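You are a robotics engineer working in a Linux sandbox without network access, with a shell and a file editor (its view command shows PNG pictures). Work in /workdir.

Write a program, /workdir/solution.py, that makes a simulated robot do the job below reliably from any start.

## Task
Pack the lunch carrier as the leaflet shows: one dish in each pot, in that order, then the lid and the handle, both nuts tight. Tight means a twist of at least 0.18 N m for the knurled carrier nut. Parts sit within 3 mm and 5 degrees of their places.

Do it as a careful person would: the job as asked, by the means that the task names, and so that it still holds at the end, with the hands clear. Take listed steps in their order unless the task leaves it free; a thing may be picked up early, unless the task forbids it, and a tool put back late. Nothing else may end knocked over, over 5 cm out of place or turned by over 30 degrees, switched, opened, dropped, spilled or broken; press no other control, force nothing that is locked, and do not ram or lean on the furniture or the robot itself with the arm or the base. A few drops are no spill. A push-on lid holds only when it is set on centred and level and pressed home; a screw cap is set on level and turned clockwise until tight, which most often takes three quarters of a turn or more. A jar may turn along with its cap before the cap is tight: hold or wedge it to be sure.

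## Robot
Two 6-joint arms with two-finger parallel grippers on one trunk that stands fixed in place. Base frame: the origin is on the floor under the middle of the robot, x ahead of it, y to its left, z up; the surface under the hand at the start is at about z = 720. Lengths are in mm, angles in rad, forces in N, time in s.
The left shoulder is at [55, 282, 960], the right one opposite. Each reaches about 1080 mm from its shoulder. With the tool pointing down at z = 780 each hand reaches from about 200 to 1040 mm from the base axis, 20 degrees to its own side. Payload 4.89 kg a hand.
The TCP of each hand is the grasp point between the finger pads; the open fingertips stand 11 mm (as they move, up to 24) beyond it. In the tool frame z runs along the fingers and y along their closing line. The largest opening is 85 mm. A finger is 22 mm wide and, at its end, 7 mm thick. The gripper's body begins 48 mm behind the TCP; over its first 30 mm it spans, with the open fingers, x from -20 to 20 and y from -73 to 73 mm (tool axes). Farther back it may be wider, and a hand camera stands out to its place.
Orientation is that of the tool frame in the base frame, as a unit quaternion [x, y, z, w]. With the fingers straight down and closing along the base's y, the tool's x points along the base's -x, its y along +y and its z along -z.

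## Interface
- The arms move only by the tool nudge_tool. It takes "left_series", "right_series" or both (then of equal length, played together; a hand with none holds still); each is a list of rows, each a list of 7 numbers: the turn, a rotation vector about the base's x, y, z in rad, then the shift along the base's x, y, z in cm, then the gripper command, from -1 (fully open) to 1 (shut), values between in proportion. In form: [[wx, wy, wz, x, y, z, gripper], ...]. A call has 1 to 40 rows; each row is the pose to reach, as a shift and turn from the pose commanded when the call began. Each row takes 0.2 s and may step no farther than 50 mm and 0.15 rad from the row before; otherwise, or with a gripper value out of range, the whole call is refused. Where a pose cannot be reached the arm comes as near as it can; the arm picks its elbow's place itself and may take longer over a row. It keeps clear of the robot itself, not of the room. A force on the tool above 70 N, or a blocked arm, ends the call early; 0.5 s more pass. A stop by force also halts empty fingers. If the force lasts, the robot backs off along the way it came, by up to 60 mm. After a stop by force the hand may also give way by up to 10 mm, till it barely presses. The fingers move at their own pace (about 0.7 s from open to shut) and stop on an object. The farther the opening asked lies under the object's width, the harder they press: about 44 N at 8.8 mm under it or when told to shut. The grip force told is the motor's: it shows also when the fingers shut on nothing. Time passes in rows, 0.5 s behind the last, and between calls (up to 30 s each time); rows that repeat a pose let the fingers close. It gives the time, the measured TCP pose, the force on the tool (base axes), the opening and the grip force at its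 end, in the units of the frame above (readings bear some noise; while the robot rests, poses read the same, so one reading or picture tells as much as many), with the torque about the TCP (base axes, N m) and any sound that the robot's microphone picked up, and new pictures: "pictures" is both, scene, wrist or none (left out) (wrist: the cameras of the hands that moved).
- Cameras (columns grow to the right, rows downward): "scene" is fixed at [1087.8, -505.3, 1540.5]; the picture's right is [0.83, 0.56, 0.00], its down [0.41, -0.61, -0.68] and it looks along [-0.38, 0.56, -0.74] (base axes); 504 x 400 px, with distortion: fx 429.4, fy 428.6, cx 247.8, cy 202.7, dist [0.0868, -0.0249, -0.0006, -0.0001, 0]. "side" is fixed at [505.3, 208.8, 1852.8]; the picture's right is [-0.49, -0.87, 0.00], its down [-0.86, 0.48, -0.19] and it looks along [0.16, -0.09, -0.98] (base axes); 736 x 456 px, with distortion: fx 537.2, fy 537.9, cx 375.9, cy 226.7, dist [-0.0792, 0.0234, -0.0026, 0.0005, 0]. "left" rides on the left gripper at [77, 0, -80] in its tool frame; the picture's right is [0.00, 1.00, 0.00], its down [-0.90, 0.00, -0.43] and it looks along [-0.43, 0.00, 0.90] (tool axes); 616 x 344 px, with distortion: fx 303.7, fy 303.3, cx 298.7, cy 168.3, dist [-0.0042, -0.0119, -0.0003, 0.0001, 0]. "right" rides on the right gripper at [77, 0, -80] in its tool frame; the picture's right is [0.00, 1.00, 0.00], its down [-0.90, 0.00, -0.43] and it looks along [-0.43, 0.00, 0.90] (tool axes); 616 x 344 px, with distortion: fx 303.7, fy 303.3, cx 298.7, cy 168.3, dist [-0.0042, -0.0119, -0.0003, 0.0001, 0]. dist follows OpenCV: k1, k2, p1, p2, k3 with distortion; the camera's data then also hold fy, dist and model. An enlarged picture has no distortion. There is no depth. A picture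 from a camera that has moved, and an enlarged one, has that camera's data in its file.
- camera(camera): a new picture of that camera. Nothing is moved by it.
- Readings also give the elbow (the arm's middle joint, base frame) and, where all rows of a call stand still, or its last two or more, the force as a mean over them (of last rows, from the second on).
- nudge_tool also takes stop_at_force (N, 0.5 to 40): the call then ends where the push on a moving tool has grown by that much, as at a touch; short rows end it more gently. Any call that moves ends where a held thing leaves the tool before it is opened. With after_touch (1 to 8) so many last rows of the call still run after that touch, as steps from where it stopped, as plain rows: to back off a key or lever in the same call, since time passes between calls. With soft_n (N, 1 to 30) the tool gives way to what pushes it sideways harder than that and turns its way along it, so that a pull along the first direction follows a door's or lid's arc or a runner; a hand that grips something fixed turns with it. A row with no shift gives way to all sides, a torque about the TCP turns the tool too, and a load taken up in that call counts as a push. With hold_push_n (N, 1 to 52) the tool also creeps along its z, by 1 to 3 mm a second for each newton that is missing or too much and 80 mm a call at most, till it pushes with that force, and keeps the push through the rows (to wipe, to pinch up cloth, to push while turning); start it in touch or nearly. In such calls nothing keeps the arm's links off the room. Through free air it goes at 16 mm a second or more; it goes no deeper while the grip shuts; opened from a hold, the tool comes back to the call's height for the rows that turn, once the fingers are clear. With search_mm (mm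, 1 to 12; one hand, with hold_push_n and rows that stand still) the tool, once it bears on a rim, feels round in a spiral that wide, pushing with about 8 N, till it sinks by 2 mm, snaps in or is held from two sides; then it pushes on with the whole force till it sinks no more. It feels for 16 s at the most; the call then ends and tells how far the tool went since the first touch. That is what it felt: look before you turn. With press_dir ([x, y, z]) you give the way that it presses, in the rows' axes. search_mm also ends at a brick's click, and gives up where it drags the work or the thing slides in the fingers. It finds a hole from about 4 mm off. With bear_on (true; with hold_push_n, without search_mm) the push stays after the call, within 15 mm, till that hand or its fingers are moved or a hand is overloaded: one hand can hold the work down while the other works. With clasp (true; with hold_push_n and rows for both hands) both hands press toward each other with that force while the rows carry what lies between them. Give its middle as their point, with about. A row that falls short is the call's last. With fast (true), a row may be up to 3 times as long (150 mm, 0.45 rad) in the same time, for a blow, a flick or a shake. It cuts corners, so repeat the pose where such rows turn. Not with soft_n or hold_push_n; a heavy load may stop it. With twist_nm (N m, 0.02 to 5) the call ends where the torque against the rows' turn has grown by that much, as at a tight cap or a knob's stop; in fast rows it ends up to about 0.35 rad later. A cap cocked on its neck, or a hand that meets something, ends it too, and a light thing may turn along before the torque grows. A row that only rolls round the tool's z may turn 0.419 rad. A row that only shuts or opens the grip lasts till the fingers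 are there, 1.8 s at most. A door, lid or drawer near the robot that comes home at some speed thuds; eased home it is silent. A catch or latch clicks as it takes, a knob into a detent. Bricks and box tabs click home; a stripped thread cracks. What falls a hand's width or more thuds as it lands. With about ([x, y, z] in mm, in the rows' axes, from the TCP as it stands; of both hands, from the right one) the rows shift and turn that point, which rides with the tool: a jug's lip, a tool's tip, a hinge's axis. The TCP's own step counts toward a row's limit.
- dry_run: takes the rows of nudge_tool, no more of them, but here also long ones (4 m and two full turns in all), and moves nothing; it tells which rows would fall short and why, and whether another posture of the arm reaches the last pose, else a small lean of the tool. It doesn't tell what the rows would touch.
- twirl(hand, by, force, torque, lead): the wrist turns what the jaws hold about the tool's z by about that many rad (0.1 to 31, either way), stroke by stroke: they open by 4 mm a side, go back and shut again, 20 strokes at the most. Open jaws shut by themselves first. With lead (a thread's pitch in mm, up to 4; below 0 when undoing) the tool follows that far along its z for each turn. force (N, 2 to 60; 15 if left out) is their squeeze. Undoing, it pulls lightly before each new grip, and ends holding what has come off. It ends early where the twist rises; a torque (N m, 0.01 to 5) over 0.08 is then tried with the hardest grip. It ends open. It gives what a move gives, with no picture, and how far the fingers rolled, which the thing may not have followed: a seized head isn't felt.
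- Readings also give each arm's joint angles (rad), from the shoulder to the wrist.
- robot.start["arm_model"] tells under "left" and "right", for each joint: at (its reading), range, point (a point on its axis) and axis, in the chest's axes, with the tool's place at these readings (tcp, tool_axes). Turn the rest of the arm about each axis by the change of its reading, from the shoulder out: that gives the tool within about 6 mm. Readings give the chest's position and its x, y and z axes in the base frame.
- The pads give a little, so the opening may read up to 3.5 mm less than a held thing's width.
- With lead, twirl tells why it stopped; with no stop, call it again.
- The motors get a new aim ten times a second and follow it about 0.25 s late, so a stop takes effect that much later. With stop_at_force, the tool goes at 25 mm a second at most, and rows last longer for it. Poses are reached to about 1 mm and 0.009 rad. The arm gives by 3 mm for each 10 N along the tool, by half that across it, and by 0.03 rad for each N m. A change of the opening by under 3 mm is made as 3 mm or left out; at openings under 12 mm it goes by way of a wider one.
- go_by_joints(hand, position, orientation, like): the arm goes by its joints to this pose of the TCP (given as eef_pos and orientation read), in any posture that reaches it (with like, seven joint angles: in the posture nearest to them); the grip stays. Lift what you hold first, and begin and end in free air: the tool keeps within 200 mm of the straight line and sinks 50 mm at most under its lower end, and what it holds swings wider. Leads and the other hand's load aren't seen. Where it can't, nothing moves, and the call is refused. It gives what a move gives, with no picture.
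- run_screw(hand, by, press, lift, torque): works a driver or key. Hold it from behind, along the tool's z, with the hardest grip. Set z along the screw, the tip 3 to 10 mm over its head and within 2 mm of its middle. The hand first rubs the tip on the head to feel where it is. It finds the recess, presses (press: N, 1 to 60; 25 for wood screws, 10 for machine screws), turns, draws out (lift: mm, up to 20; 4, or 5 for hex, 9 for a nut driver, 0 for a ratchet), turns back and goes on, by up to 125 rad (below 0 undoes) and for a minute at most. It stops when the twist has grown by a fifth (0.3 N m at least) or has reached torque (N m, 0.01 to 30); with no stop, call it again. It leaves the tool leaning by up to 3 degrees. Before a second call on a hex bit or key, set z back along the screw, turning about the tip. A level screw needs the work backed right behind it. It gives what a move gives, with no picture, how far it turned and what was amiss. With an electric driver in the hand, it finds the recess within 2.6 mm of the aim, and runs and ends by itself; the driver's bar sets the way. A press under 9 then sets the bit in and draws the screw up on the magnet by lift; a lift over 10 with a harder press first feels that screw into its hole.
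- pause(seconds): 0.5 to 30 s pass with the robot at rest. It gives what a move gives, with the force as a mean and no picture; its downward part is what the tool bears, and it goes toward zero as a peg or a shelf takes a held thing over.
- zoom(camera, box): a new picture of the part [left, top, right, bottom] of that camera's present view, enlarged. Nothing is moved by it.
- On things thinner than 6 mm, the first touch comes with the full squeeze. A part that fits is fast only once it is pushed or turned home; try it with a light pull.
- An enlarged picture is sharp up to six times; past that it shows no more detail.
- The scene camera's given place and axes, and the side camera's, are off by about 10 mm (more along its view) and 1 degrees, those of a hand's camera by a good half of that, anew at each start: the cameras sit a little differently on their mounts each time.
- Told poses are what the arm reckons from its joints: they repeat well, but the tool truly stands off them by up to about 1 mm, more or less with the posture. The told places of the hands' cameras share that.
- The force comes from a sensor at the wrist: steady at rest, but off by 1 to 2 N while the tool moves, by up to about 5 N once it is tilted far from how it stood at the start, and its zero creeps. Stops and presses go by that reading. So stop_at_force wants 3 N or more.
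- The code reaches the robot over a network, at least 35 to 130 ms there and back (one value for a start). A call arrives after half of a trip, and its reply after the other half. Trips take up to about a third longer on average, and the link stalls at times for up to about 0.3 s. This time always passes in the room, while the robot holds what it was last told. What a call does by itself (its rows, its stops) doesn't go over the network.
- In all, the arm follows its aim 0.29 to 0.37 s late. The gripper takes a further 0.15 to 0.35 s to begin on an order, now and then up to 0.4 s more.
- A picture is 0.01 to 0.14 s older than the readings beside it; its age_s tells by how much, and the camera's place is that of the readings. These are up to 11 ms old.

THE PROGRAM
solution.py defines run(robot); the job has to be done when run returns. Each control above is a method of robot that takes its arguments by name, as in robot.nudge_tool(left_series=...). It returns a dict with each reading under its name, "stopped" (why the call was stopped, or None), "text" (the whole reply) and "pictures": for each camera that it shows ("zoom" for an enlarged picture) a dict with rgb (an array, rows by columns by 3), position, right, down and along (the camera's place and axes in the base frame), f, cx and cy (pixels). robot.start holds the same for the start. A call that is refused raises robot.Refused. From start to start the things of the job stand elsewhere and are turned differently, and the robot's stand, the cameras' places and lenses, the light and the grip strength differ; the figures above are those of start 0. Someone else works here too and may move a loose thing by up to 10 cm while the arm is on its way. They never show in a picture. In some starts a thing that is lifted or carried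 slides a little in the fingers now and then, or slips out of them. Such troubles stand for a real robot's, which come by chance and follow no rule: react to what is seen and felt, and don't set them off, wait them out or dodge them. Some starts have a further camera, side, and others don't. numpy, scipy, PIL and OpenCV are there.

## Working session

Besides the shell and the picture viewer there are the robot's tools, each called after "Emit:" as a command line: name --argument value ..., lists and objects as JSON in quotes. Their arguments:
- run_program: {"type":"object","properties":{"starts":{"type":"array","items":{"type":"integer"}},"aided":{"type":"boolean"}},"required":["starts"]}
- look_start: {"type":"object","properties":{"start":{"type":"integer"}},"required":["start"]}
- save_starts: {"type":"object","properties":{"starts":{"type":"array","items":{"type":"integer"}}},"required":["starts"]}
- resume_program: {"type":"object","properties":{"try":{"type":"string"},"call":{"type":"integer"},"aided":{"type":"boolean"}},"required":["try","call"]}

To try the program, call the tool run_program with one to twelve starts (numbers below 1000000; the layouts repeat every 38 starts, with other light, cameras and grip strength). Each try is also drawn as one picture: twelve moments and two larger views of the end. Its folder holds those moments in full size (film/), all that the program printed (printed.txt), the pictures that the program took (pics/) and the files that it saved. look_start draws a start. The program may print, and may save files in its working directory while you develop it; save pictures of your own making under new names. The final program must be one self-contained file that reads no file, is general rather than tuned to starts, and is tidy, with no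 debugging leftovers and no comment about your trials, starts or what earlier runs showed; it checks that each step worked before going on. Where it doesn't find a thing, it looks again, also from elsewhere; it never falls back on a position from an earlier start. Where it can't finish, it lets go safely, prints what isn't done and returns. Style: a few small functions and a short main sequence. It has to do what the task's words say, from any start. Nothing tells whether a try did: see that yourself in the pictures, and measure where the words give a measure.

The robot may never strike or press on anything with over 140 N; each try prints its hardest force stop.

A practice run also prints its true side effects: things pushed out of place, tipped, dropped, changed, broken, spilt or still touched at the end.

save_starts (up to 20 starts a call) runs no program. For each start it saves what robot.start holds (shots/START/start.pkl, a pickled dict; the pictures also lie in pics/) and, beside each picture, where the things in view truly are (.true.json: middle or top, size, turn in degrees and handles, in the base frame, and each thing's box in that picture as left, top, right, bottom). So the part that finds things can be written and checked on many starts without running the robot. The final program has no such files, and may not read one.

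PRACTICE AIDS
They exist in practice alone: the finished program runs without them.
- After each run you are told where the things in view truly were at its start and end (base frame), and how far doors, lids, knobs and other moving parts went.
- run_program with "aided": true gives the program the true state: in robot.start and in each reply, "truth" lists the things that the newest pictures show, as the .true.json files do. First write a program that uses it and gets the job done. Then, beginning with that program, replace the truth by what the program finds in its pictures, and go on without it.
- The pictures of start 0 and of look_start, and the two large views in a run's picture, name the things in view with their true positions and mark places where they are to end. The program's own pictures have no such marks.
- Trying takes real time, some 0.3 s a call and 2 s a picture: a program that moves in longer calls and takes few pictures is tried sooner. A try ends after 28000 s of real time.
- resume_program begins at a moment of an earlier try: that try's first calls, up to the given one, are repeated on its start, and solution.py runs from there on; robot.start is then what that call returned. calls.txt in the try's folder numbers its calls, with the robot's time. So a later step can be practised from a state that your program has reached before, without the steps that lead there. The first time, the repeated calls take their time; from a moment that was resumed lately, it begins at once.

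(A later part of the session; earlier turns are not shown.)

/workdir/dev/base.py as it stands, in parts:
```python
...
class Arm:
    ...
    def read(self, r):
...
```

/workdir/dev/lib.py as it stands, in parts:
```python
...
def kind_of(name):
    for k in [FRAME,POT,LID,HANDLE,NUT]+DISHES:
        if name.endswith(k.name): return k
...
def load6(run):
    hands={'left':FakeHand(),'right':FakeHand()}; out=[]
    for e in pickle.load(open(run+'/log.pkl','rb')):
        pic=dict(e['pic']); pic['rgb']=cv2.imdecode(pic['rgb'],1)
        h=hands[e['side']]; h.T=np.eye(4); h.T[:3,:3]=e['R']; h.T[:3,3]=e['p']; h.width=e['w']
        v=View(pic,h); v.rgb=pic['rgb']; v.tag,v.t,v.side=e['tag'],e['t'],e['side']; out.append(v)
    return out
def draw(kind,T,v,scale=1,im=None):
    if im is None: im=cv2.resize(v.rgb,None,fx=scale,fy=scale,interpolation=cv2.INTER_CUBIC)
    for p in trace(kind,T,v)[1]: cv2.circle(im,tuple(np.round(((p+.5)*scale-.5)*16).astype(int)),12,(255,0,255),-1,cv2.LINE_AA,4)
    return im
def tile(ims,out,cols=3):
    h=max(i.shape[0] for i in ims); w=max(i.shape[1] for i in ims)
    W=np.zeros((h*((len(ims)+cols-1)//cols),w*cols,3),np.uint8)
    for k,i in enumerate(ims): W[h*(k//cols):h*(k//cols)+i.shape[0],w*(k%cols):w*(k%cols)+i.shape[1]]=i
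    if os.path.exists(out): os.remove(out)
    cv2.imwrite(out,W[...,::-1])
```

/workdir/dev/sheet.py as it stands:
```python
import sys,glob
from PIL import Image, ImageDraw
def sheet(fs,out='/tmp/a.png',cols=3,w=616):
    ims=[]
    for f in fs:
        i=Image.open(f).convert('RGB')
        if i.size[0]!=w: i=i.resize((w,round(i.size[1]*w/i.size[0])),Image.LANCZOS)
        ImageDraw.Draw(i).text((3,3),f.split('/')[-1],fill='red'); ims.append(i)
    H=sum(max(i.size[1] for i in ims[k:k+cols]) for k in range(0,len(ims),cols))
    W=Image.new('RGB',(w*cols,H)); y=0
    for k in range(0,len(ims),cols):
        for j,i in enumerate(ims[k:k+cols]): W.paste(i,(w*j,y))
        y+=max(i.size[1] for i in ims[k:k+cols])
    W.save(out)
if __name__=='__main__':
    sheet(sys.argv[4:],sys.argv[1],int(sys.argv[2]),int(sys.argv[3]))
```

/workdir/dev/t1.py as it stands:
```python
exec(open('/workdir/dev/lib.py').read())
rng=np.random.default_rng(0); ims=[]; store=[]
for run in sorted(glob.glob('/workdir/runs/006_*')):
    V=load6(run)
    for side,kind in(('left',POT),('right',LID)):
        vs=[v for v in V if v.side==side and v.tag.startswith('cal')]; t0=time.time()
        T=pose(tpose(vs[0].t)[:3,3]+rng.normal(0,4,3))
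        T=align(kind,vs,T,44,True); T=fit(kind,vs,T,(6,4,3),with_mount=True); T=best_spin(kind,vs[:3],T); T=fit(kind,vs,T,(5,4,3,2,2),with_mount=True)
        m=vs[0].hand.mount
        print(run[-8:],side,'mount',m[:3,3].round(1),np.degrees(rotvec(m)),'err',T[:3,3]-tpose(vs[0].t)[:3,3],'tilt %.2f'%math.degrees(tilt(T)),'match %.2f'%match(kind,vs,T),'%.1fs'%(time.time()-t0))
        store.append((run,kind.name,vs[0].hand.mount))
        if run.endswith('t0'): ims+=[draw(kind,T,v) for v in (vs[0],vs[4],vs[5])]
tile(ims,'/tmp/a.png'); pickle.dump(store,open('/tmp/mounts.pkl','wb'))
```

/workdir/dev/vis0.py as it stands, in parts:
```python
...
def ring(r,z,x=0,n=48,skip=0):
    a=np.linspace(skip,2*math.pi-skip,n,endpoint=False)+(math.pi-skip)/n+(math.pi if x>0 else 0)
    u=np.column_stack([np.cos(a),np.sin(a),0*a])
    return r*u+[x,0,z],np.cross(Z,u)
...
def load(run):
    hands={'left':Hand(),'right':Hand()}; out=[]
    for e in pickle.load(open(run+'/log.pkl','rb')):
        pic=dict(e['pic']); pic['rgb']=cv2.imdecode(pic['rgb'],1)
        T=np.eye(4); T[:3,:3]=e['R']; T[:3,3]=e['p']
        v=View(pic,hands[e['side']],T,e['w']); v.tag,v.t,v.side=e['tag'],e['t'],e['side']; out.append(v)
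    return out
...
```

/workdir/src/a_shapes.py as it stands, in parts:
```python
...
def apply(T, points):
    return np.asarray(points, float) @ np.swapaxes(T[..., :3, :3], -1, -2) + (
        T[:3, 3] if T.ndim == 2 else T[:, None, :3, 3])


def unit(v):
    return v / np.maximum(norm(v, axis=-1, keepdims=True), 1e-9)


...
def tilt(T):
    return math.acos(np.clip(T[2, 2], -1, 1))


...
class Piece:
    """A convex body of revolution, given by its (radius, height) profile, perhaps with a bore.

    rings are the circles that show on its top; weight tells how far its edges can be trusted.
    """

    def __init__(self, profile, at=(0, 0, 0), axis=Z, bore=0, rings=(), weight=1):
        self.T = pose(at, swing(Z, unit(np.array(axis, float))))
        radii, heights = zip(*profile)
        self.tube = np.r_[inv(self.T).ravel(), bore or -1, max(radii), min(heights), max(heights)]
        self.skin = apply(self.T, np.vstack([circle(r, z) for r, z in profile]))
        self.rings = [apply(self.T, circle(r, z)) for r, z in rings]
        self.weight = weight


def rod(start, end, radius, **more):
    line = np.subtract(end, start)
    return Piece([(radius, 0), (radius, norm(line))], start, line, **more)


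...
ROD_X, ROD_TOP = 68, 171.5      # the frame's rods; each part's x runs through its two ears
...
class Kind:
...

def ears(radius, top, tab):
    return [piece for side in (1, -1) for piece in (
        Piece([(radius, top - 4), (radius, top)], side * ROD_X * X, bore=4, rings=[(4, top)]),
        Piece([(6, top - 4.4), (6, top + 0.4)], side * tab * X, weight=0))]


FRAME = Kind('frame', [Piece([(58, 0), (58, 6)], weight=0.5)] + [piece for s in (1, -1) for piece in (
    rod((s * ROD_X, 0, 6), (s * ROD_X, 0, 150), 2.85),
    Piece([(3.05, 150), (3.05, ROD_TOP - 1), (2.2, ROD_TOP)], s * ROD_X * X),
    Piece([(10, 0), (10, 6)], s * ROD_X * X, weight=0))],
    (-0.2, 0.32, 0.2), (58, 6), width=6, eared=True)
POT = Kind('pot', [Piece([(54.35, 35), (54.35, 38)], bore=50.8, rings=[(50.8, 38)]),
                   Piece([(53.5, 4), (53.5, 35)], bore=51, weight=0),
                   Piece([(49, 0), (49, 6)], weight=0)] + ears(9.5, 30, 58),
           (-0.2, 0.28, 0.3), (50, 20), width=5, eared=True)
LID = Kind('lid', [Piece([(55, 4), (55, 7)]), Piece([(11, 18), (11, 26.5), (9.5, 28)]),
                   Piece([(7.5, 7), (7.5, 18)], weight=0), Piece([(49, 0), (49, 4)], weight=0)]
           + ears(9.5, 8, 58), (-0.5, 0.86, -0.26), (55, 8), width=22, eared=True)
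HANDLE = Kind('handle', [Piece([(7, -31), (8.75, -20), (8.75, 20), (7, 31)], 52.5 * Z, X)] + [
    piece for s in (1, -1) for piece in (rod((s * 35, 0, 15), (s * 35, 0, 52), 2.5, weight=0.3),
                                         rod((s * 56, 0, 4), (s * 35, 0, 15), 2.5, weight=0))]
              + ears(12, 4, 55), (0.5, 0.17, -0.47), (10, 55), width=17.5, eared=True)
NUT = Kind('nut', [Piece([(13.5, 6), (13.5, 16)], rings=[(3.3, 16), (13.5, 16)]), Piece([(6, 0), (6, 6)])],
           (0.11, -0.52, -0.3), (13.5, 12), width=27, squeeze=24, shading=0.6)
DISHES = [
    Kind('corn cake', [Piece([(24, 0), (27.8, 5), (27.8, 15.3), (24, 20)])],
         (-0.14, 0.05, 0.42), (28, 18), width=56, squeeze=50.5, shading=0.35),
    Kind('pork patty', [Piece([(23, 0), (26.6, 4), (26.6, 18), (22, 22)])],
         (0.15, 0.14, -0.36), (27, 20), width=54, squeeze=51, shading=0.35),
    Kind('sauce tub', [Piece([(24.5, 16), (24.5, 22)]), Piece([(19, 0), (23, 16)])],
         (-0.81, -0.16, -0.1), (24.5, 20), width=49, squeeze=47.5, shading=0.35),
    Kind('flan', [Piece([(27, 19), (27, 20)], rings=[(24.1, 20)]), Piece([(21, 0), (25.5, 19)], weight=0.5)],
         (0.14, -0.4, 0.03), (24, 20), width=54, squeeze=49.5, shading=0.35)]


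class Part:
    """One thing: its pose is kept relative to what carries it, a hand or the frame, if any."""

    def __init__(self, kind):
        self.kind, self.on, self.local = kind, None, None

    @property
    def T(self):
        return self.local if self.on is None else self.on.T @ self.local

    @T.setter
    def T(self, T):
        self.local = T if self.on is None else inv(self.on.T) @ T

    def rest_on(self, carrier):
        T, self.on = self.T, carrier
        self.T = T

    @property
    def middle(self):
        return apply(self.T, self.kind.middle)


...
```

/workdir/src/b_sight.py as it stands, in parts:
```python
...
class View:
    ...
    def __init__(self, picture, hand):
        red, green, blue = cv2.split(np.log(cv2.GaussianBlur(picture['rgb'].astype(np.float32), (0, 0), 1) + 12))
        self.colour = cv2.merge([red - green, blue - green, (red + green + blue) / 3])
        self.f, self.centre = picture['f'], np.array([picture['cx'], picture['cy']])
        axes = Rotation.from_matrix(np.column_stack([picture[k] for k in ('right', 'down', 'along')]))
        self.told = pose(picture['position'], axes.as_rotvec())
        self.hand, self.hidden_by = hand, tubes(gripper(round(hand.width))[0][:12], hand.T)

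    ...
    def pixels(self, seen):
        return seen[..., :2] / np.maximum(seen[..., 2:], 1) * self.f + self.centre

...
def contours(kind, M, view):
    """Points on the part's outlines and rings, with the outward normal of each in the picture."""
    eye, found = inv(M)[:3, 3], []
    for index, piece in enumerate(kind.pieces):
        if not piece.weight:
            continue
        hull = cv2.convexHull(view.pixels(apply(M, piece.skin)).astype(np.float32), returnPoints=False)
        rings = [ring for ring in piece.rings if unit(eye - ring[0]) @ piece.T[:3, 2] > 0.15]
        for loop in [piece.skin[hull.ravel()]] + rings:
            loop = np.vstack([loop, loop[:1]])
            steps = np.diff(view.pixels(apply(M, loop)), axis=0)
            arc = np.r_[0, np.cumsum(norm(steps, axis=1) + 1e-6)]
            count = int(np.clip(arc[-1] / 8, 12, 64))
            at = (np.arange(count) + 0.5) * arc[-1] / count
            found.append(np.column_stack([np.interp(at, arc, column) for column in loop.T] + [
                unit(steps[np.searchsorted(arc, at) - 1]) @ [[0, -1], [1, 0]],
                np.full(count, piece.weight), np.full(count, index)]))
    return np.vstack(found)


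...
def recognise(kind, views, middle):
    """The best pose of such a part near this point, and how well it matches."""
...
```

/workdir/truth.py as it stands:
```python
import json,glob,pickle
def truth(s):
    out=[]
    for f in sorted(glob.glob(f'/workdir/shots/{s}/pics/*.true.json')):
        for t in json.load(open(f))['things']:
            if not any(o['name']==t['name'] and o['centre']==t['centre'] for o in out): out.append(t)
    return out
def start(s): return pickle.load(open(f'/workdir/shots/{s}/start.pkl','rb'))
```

View /tmp/a.png

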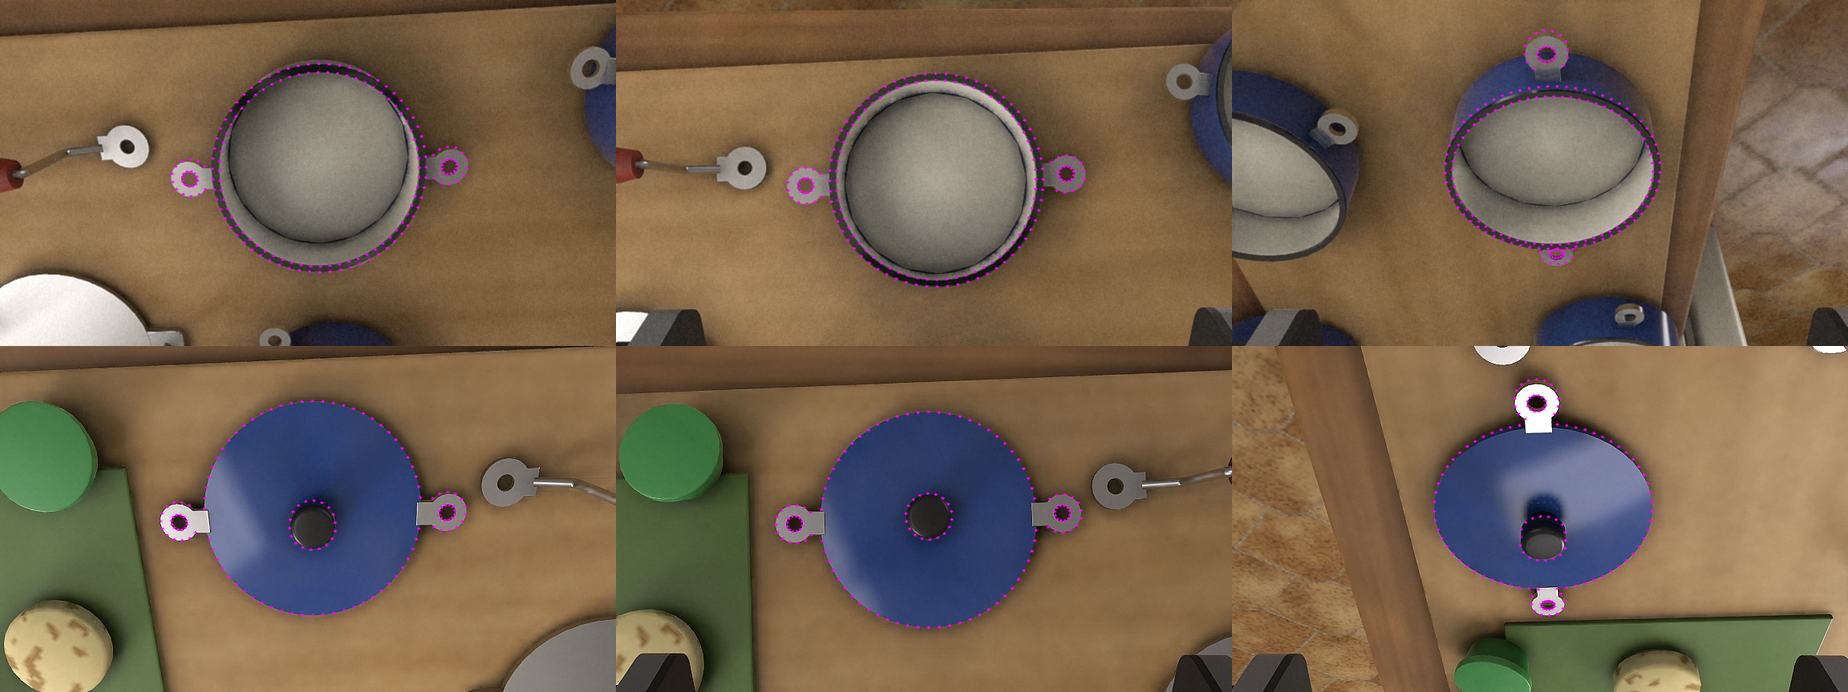

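```bash
cd /workdir && rm -f /tmp/s.png && python3 dev/sheet.py /tmp/s.png 2 900 runs/007_start0/pics/{011_left,027_right,030_right,112_left,140_right,151_right}.png
```

```text
(no output)
```

View /tmp/s.png

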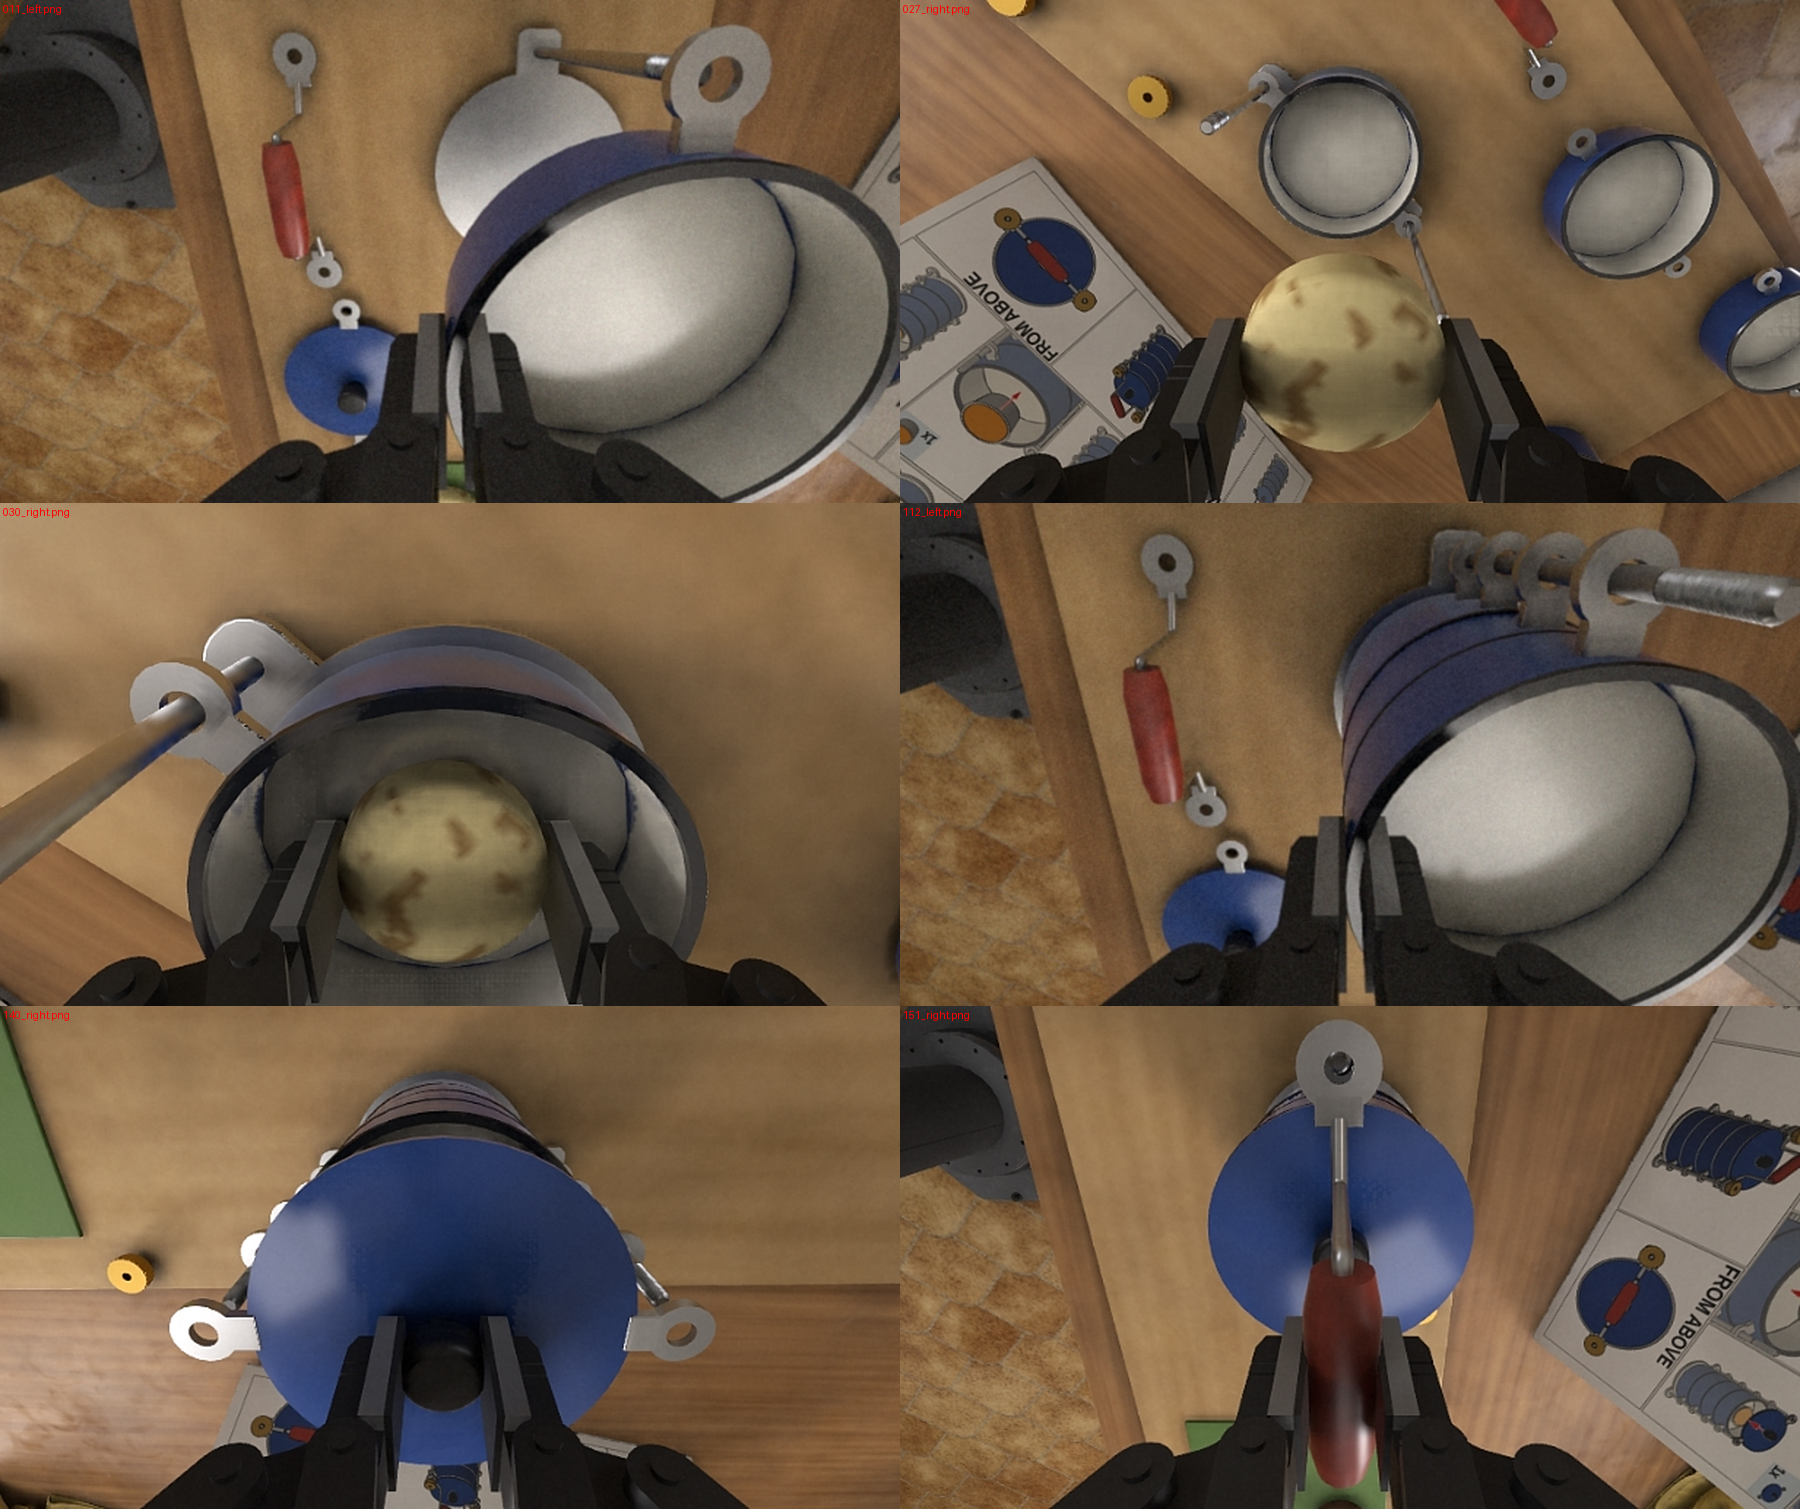

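```bash
cd /workdir && python3 - <<'EOF'
import re
p='src/a_shapes.py'; s=open(p).read()
s=s.replace('''    rings are the circles that show on its top; weight tells how far its edges can be trusted.
    """

    def __init__(self, profile, at=(0, 0, 0), axis=Z, bore=0, rings=(), weight=1):''','''    rings are the circles that show on its top. outline tells how far its outline can be trusted
    to show: the flanks of polished pieces mirror the table.
    """

    def __init__(self, profile, at=(0, 0, 0), axis=Z, bore=0, rings=(), outline=0):''').replace('self.weight = weight','self.outline = outline')
a=s.index('def ears('); b=s.index('class Part:')
s=s[:a]+'''def ears(radius, top, tab):
    return [piece for side in (1, -1) for piece in (
        Piece([(radius, top - 4), (radius, top)], side * ROD_X * X, bore=4, rings=[(radius, top), (4, top)]),
        Piece([(6.5, top - 4), (6.5, top + 1)], side * tab * X))]


FRAME = Kind('frame', [Piece([(58, 0), (58, 6)], rings=[(58, 6)])] + [piece for s in (1, -1) for piece in (
    rod((s * ROD_X, 0, 6), (s * ROD_X, 0, 150), 2.85, outline=1),
    Piece([(3.05, 150), (3.05, ROD_TOP - 1), (2.2, ROD_TOP)], s * ROD_X * X, outline=1),
    Piece([(11, 0), (11, 7)], s * 60 * X))],
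    (-0.2, 0.32, 0.2), (58, 6), width=6, eared=True)
POT = Kind('pot', [Piece([(54.35, 34), (54.35, 38)], bore=50.8, rings=[(54.35, 36.5), (50.8, 36.5)]),
                   Piece([(53.5, 4), (53.5, 34)], bore=51), Piece([(49, 0), (49, 6)])] + ears(9.5, 30, 59),
           (-0.2, 0.28, 0.3), (50, 20), width=5, eared=True)
LID = Kind('lid', [Piece([(55, 4), (55, 7)], rings=[(55, 6.7)]), Piece([(49, 0), (49, 4)]),
                   Piece([(11, 18), (11, 26.5), (9.5, 28)], outline=0.5), Piece([(7.5, 7), (7.5, 18)])]
           + ears(9.5, 8, 57), (-0.5, 0.86, -0.26), (55, 8), width=22, eared=True)
HANDLE = Kind('handle', [Piece([(7, -31), (8.75, -20), (8.75, 20), (7, 31)], 52.5 * Z, X, outline=1)] + [
    piece for s in (1, -1) for piece in (rod((s * 35, 0, 15), (s * 35, 0, 52), 2.5),
                                         rod((s * 56, 0, 4), (s * 35, 0, 15), 2.5))]
              + ears(12, 4, 56), (0.5, 0.17, -0.47), (10, 55), width=17.5, eared=True)
NUT = Kind('nut', [Piece([(13.5, 6), (13.5, 16)], rings=[(3.3, 16), (13.5, 16)], outline=0.7),
                   Piece([(6, 0), (6, 6)], outline=0.7)],
           (0.11, -0.52, -0.3), (13.5, 12), width=27, squeeze=24, shading=0.6)
DISHES = [
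    Kind('corn cake', [Piece([(24, 0), (27.8, 5), (27.8, 15.3), (24, 20)], outline=1)],
         (-0.14, 0.05, 0.42), (28, 18), width=56, squeeze=50.5, shading=0.35),
    Kind('pork patty', [Piece([(23, 0), (26.6, 4), (26.6, 18), (22, 22)], outline=1)],
         (0.15, 0.14, -0.36), (27, 20), width=54, squeeze=51, shading=0.35),
    Kind('sauce tub', [Piece([(24.5, 16), (24.5, 22)], outline=1), Piece([(19, 0), (23, 16)], outline=1)],
         (-0.81, -0.16, -0.1), (24.5, 20), width=49, squeeze=47.5, shading=0.35),
    Kind('flan', [Piece([(27, 19), (27, 20)], rings=[(27, 20), (24.1, 20)]), Piece([(21, 0), (25.5, 19)])],
         (0.14, -0.4, 0.03), (24, 20), width=54, squeeze=49.5, shading=0.35)]


'''+s[b:]
open(p,'w').write(s)
p='src/b_sight.py'; s=open(p).read()
s=s.replace("cv2.split(np.log(cv2.GaussianBlur(picture['rgb'].astype(np.float32), (0, 0), 1) + 12))","cv2.split(cv2.GaussianBlur(np.log(picture['rgb'].astype(np.float32) + 12), (0, 0), 1))")
a=s.index("        if not piece.weight:"); b=s.index("            loop = np.vstack([loop, loop[:1]])")
s=s[:a]+'''        loops = [(ring, 1) for ring in piece.rings if unit(eye - ring[0]) @ piece.T[:3, 2] > 0.15]
        if piece.outline:
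            hull = cv2.convexHull(view.pixels(apply(M, piece.skin)).astype(np.float32), returnPoints=False)
            loops.append((piece.skin[hull.ravel()], piece.outline))
        for loop, weight in loops:
'''+s[b:]
s=s.replace("np.full(count, piece.weight)","np.full(count, weight)").replace("with the outward normal of each in the picture.","each with its normal in the picture, weight and piece.").replace("eye, found = inv(M)[:3, 3], []","eye, found = inv(M)[:3, 3], [np.zeros((0, 7))]")
open(p,'w').write(s)
EOF
python3 dev/t1.py
cat > dev/t2.py <<'EOF'
exec(open('/workdir/dev/lib.py').read())
rng=np.random.default_rng(0); ims=[]; mounts=pickle.load(open('/tmp/mounts.pkl','rb')); out={}
for run in sorted(glob.glob('/workdir/runs/006_*')):
    V=load6(run)
    for r,k,m in mounts:
        if r==run: next(v for v in V if v.side==('left' if k=='pot' else 'right')).hand.mount=m
    P=[v for v in V if v.tag in('pair','frame')]
    for i in range(0,len(P),2):
        vs=P[i:i+2]; t=vs[0].t; kind=kind_of(t['name']); t0=time.time()
        T,q=recognise(kind,vs,np.array(t['centre'])+rng.normal(0,3,3)*[1,1,1])
        e=apply(T,kind.middle)-t['centre']; dy=(math.degrees(math.atan2(T[1,0],T[0,0]))-t['yaw']+90)%180-90 if kind.eared else 0
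        row=np.r_[e,dy,math.degrees(tilt(T))-t['tilt'],q,time.time()-t0]; out.setdefault(kind.name,[]).append(row)
        if norm(e)>2.2 or abs(dy)>2 or abs(row[4])>4 or q<0.7:
            print(run[-8:],kind.name,t['tilt'],row); ims+=[draw(kind,T,v) for v in vs[:1]]
for k,r in out.items(): r=np.array(r); print(k,len(r),'median',np.median(r,0),'sd',r.std(0),'minq %.2f'%r[:,5].min())
tile(ims[:12],'/tmp/a.png')
EOF
python3 dev/t2.py
```

```text
6_start0 left mount [-2.7  0.3  4.2] [ 0.68 -0.53  0.28] err [ 0.15  0.75 -0.81] tilt 0.17 match 0.93 0.3s
6_start0 right mount [-1.2 -0.1  4.2] [ 0.09 -0.15 -0.18] err [ 0.07  0.69 -0.76] tilt 0.20 match 0.96 0.3s
_start10 left mount [ 3.2 -4.2 -3. ] [-0.68  0.19 -0.12] err [-0.38 -0.62 -1.13] tilt 0.17 match 0.92 0.3s
_start10 right mount [-4.3 -2.1 -5.9] [-0.03 -0.12  0.  ] err [-0.65  0.37 -0.48] tilt 0.32 match 0.83 0.3s
_start17 left mount [5.  0.3 3.1] [-0.15 -0.04 -0.15] err [ 0.54 -0.48 -0.03] tilt 0.39 match 0.92 0.3s
_start17 right mount [-5.5  1.6 -9.5] [-0.55  0.35  0.38] err [ 0.62 -0.02  0.27] tilt 0.16 match 0.94 0.3s
_start18 left mount [-0.4  0.5 -9.5] [-0.06 -0.39 -0.51] err [ 0.53 -0.52 -0.29] tilt 0.26 match 0.95 0.3s
_start18 right mount [-2.  -6.9  5.9] [ 0.05 -0.26  0.7 ] err [ 0.68 -0.71 -0.02] tilt 0.28 match 0.93 0.3s
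_start21 left mount [-0.1  0.   1.1] [-0.03  0.99  0.75] err [ 0.41 -0.54 -0.26] tilt 0.09 match 0.94 0.3s
_start21 right mount [-4.6 -2.9  2.3] [ 0.33  0.29 -0.1 ] err [-0.22 -0.81  0.35] tilt 0.13 match 0.96 0.3s
_start31 left mount [ 2.6  0.8 11. ] [ 0.41  0.01 -0.02] err [-0.34 -0.67 -0.37] tilt 0.68 match 0.87 0.3s
_start31 right mount [-1.2  1.5 -5.4] [-0.2  -0.33 -0.21] err [ 0.37 -0.15 -0.57] tilt 0.12 match 0.94 0.3s
_start32 left mount [-3.3 -1.4  2.2] [ 0.57 -0.36  0.34] err [ 0.93 -0.62 -0.37] tilt 0.35 match 0.94 0.3s
_start32 right mount [-2.7  2.1  9.7] [ 0.32 -0.31  0.01] err [ 1.22  0.82 -0.14] tilt 0.09 match 0.92 0.3s
_start35 left mount [ 3.5  4.2 -1.8] [-0.07 -0.05 -0.17] err [0.74 0.65 0.01] tilt 0.32 match 0.92 0.3s
_start35 right mount [ 6.  -5.4 -3.4] [-0.36  0.21  0.06] err [0.67 0.48 0.17] tilt 0.10 match 0.94 0.3s
6_start0 corn cake 0 [ 1.53  1.55 -2.31  0.    0.76  0.97  0.02]
6_start0 pork patty 0 [ 0.95  0.79 -2.87  0.    4.96  0.85  0.29]
6_start0 sauce tub 9 [ 0.52  1.48 -0.57  0.   -6.95  0.68  0.54]
6_start0 nut 0 [ 0.93  1.83 -0.98  0.    8.56  0.67  0.74]
_start10 corn cake 0 [-0.51  0.87 -1.47  0.    5.05  0.71  0.3 ]
_start10 pork patty 7 [-0.39  0.96 -2.68  0.    3.58  0.7   0.29]
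_start10 flan 0 [-0.37  0.48 -0.82  0.    0.56  0.57  0.33]
_start10 nut 0 [ 0.58  0.57 -0.2   0.   14.82  0.51  0.69]
_start10 nut 0 [ 2.26  1.18  0.55  0.   42.76  0.49  0.7 ]
_start17 handle 0 [ 3.02 -0.67 -0.99  4.5   4.25  0.62  0.6 ]
_start17 pork patty 0 [ 0.39 -0.68 -1.    0.    4.77  0.6   0.28]
_start17 nut 0 [2.26 0.21 0.01 0.   0.35 0.9  0.03]
_start18 pork patty 0 [ 0.97 -0.62 -1.31  0.    6.38  0.71  0.3 ]
_start18 sauce tub 10 [ 1.15 -0.59 -0.96  0.   -7.8   0.51  0.59]
_start18 flan 0 [ 0.22 -0.43  0.25  0.   11.44  0.47  0.35]
_start18 nut 61 [-0.59  4.49  6.81  0.   28.44  0.39  0.72]
_start18 nut 0 [ 2.06 -0.63 -0.32  0.   10.85  0.52  0.71]
_start21 pork patty 0 [-0.06 -0.31 -1.4   0.    5.38  0.8   0.29]
_start21 sauce tub 0 [-0.39 -0.99 -0.74  0.    2.22  0.65  0.56]
_start21 flan 30 [ 0.06 -0.61 -1.42  0.   -2.67  0.52  0.34]
_start31 pot 0 [ 2.31  1.23 -5.82  1.33  2.28  0.56  2.52]
_start31 pork patty 0 [ 0.33 -1.13 -1.59  0.   11.16  0.47  0.3 ]
_start31 sauce tub 72 [ 1.36  1.07 -1.19  0.    1.66  0.67  0.54]
_start31 nut 0 [0.55 1.   0.22 0.   6.23 0.53 0.65]
_start32 corn cake 0 [ 1.79  0.77 -1.71  0.    1.75  0.67  0.29]
_start32 pork patty 0 [ 0.87  0.58 -2.82  0.    5.66  0.66  0.29]
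_start32 sauce tub 9 [ 2.08  0.77 -1.19  0.    5.47  0.53  0.54]
_start32 nut 0 [ 1.65  0.22 -0.95  0.    9.3   0.57  0.71]
_start32 nut 41 [ 0.86  1.25 -0.28  0.   -0.48  0.49  0.71]
_start35 pork patty 0 [ 1.22  0.42 -1.01  0.    5.43  0.79  0.29]
_start35 flan 23 [0.56 1.21 0.3  0.   2.57 0.63 0.34]
_start35 nut 90 [7.02 0.92 0.47 0.   0.7  0.72 0.7 ]
frame 16 median [ 0.01 -0.41 -0.42  0.42  0.12  0.88  0.14] sd [0.54 0.8  0.45 0.54 0.28 0.05 0.01] minq 0.78
pot 32 median [ 0.14 -0.12 -0.27  0.25  0.36  0.94  0.16] sd [0.64 0.5  1.1  0.39 0.41 0.07 0.41] minq 0.56
handle 8 median [ 0.55 -0.19 -0.43  0.22  0.37  0.93  0.03] sd [1.04 0.57 0.39 1.44 1.29 0.1  0.21] minq 0.62
lid 8 median [ 0.27  0.34 -0.26  0.13  0.4   0.96  0.15] sd [0.67 0.61 0.28 0.18 0.18 0.06 0.75] minq 0.82
corn cake 8 median [ 1.18  0.53 -1.23  0.    0.94  0.93  0.02] sd [0.76 0.75 0.55 0.   1.54 0.12 0.12] minq 0.67
pork patty 8 median [ 0.63  0.05 -1.5   0.    5.4   0.7   0.29] sd [0.53 0.73 0.76 0.   2.12 0.11 0.01] minq 0.47
sauce tub 8 median [ 0.98  0.64 -0.85  0.    2.19  0.68  0.54] sd [0.77 0.83 0.39 0.   4.51 0.11 0.17] minq 0.51
flan 8 median [ 0.39  0.36 -0.33  0.    0.21  0.69  0.33] sd [0.46 0.68 0.66 0.   3.97 0.2  0.13] minq 0.47
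nut 16 median [0.89 0.63 0.02 0.   1.06 0.69 0.69] sd [ 1.75  1.19  1.75  0.   11.75  0.18  0.31] minq 0.39
```

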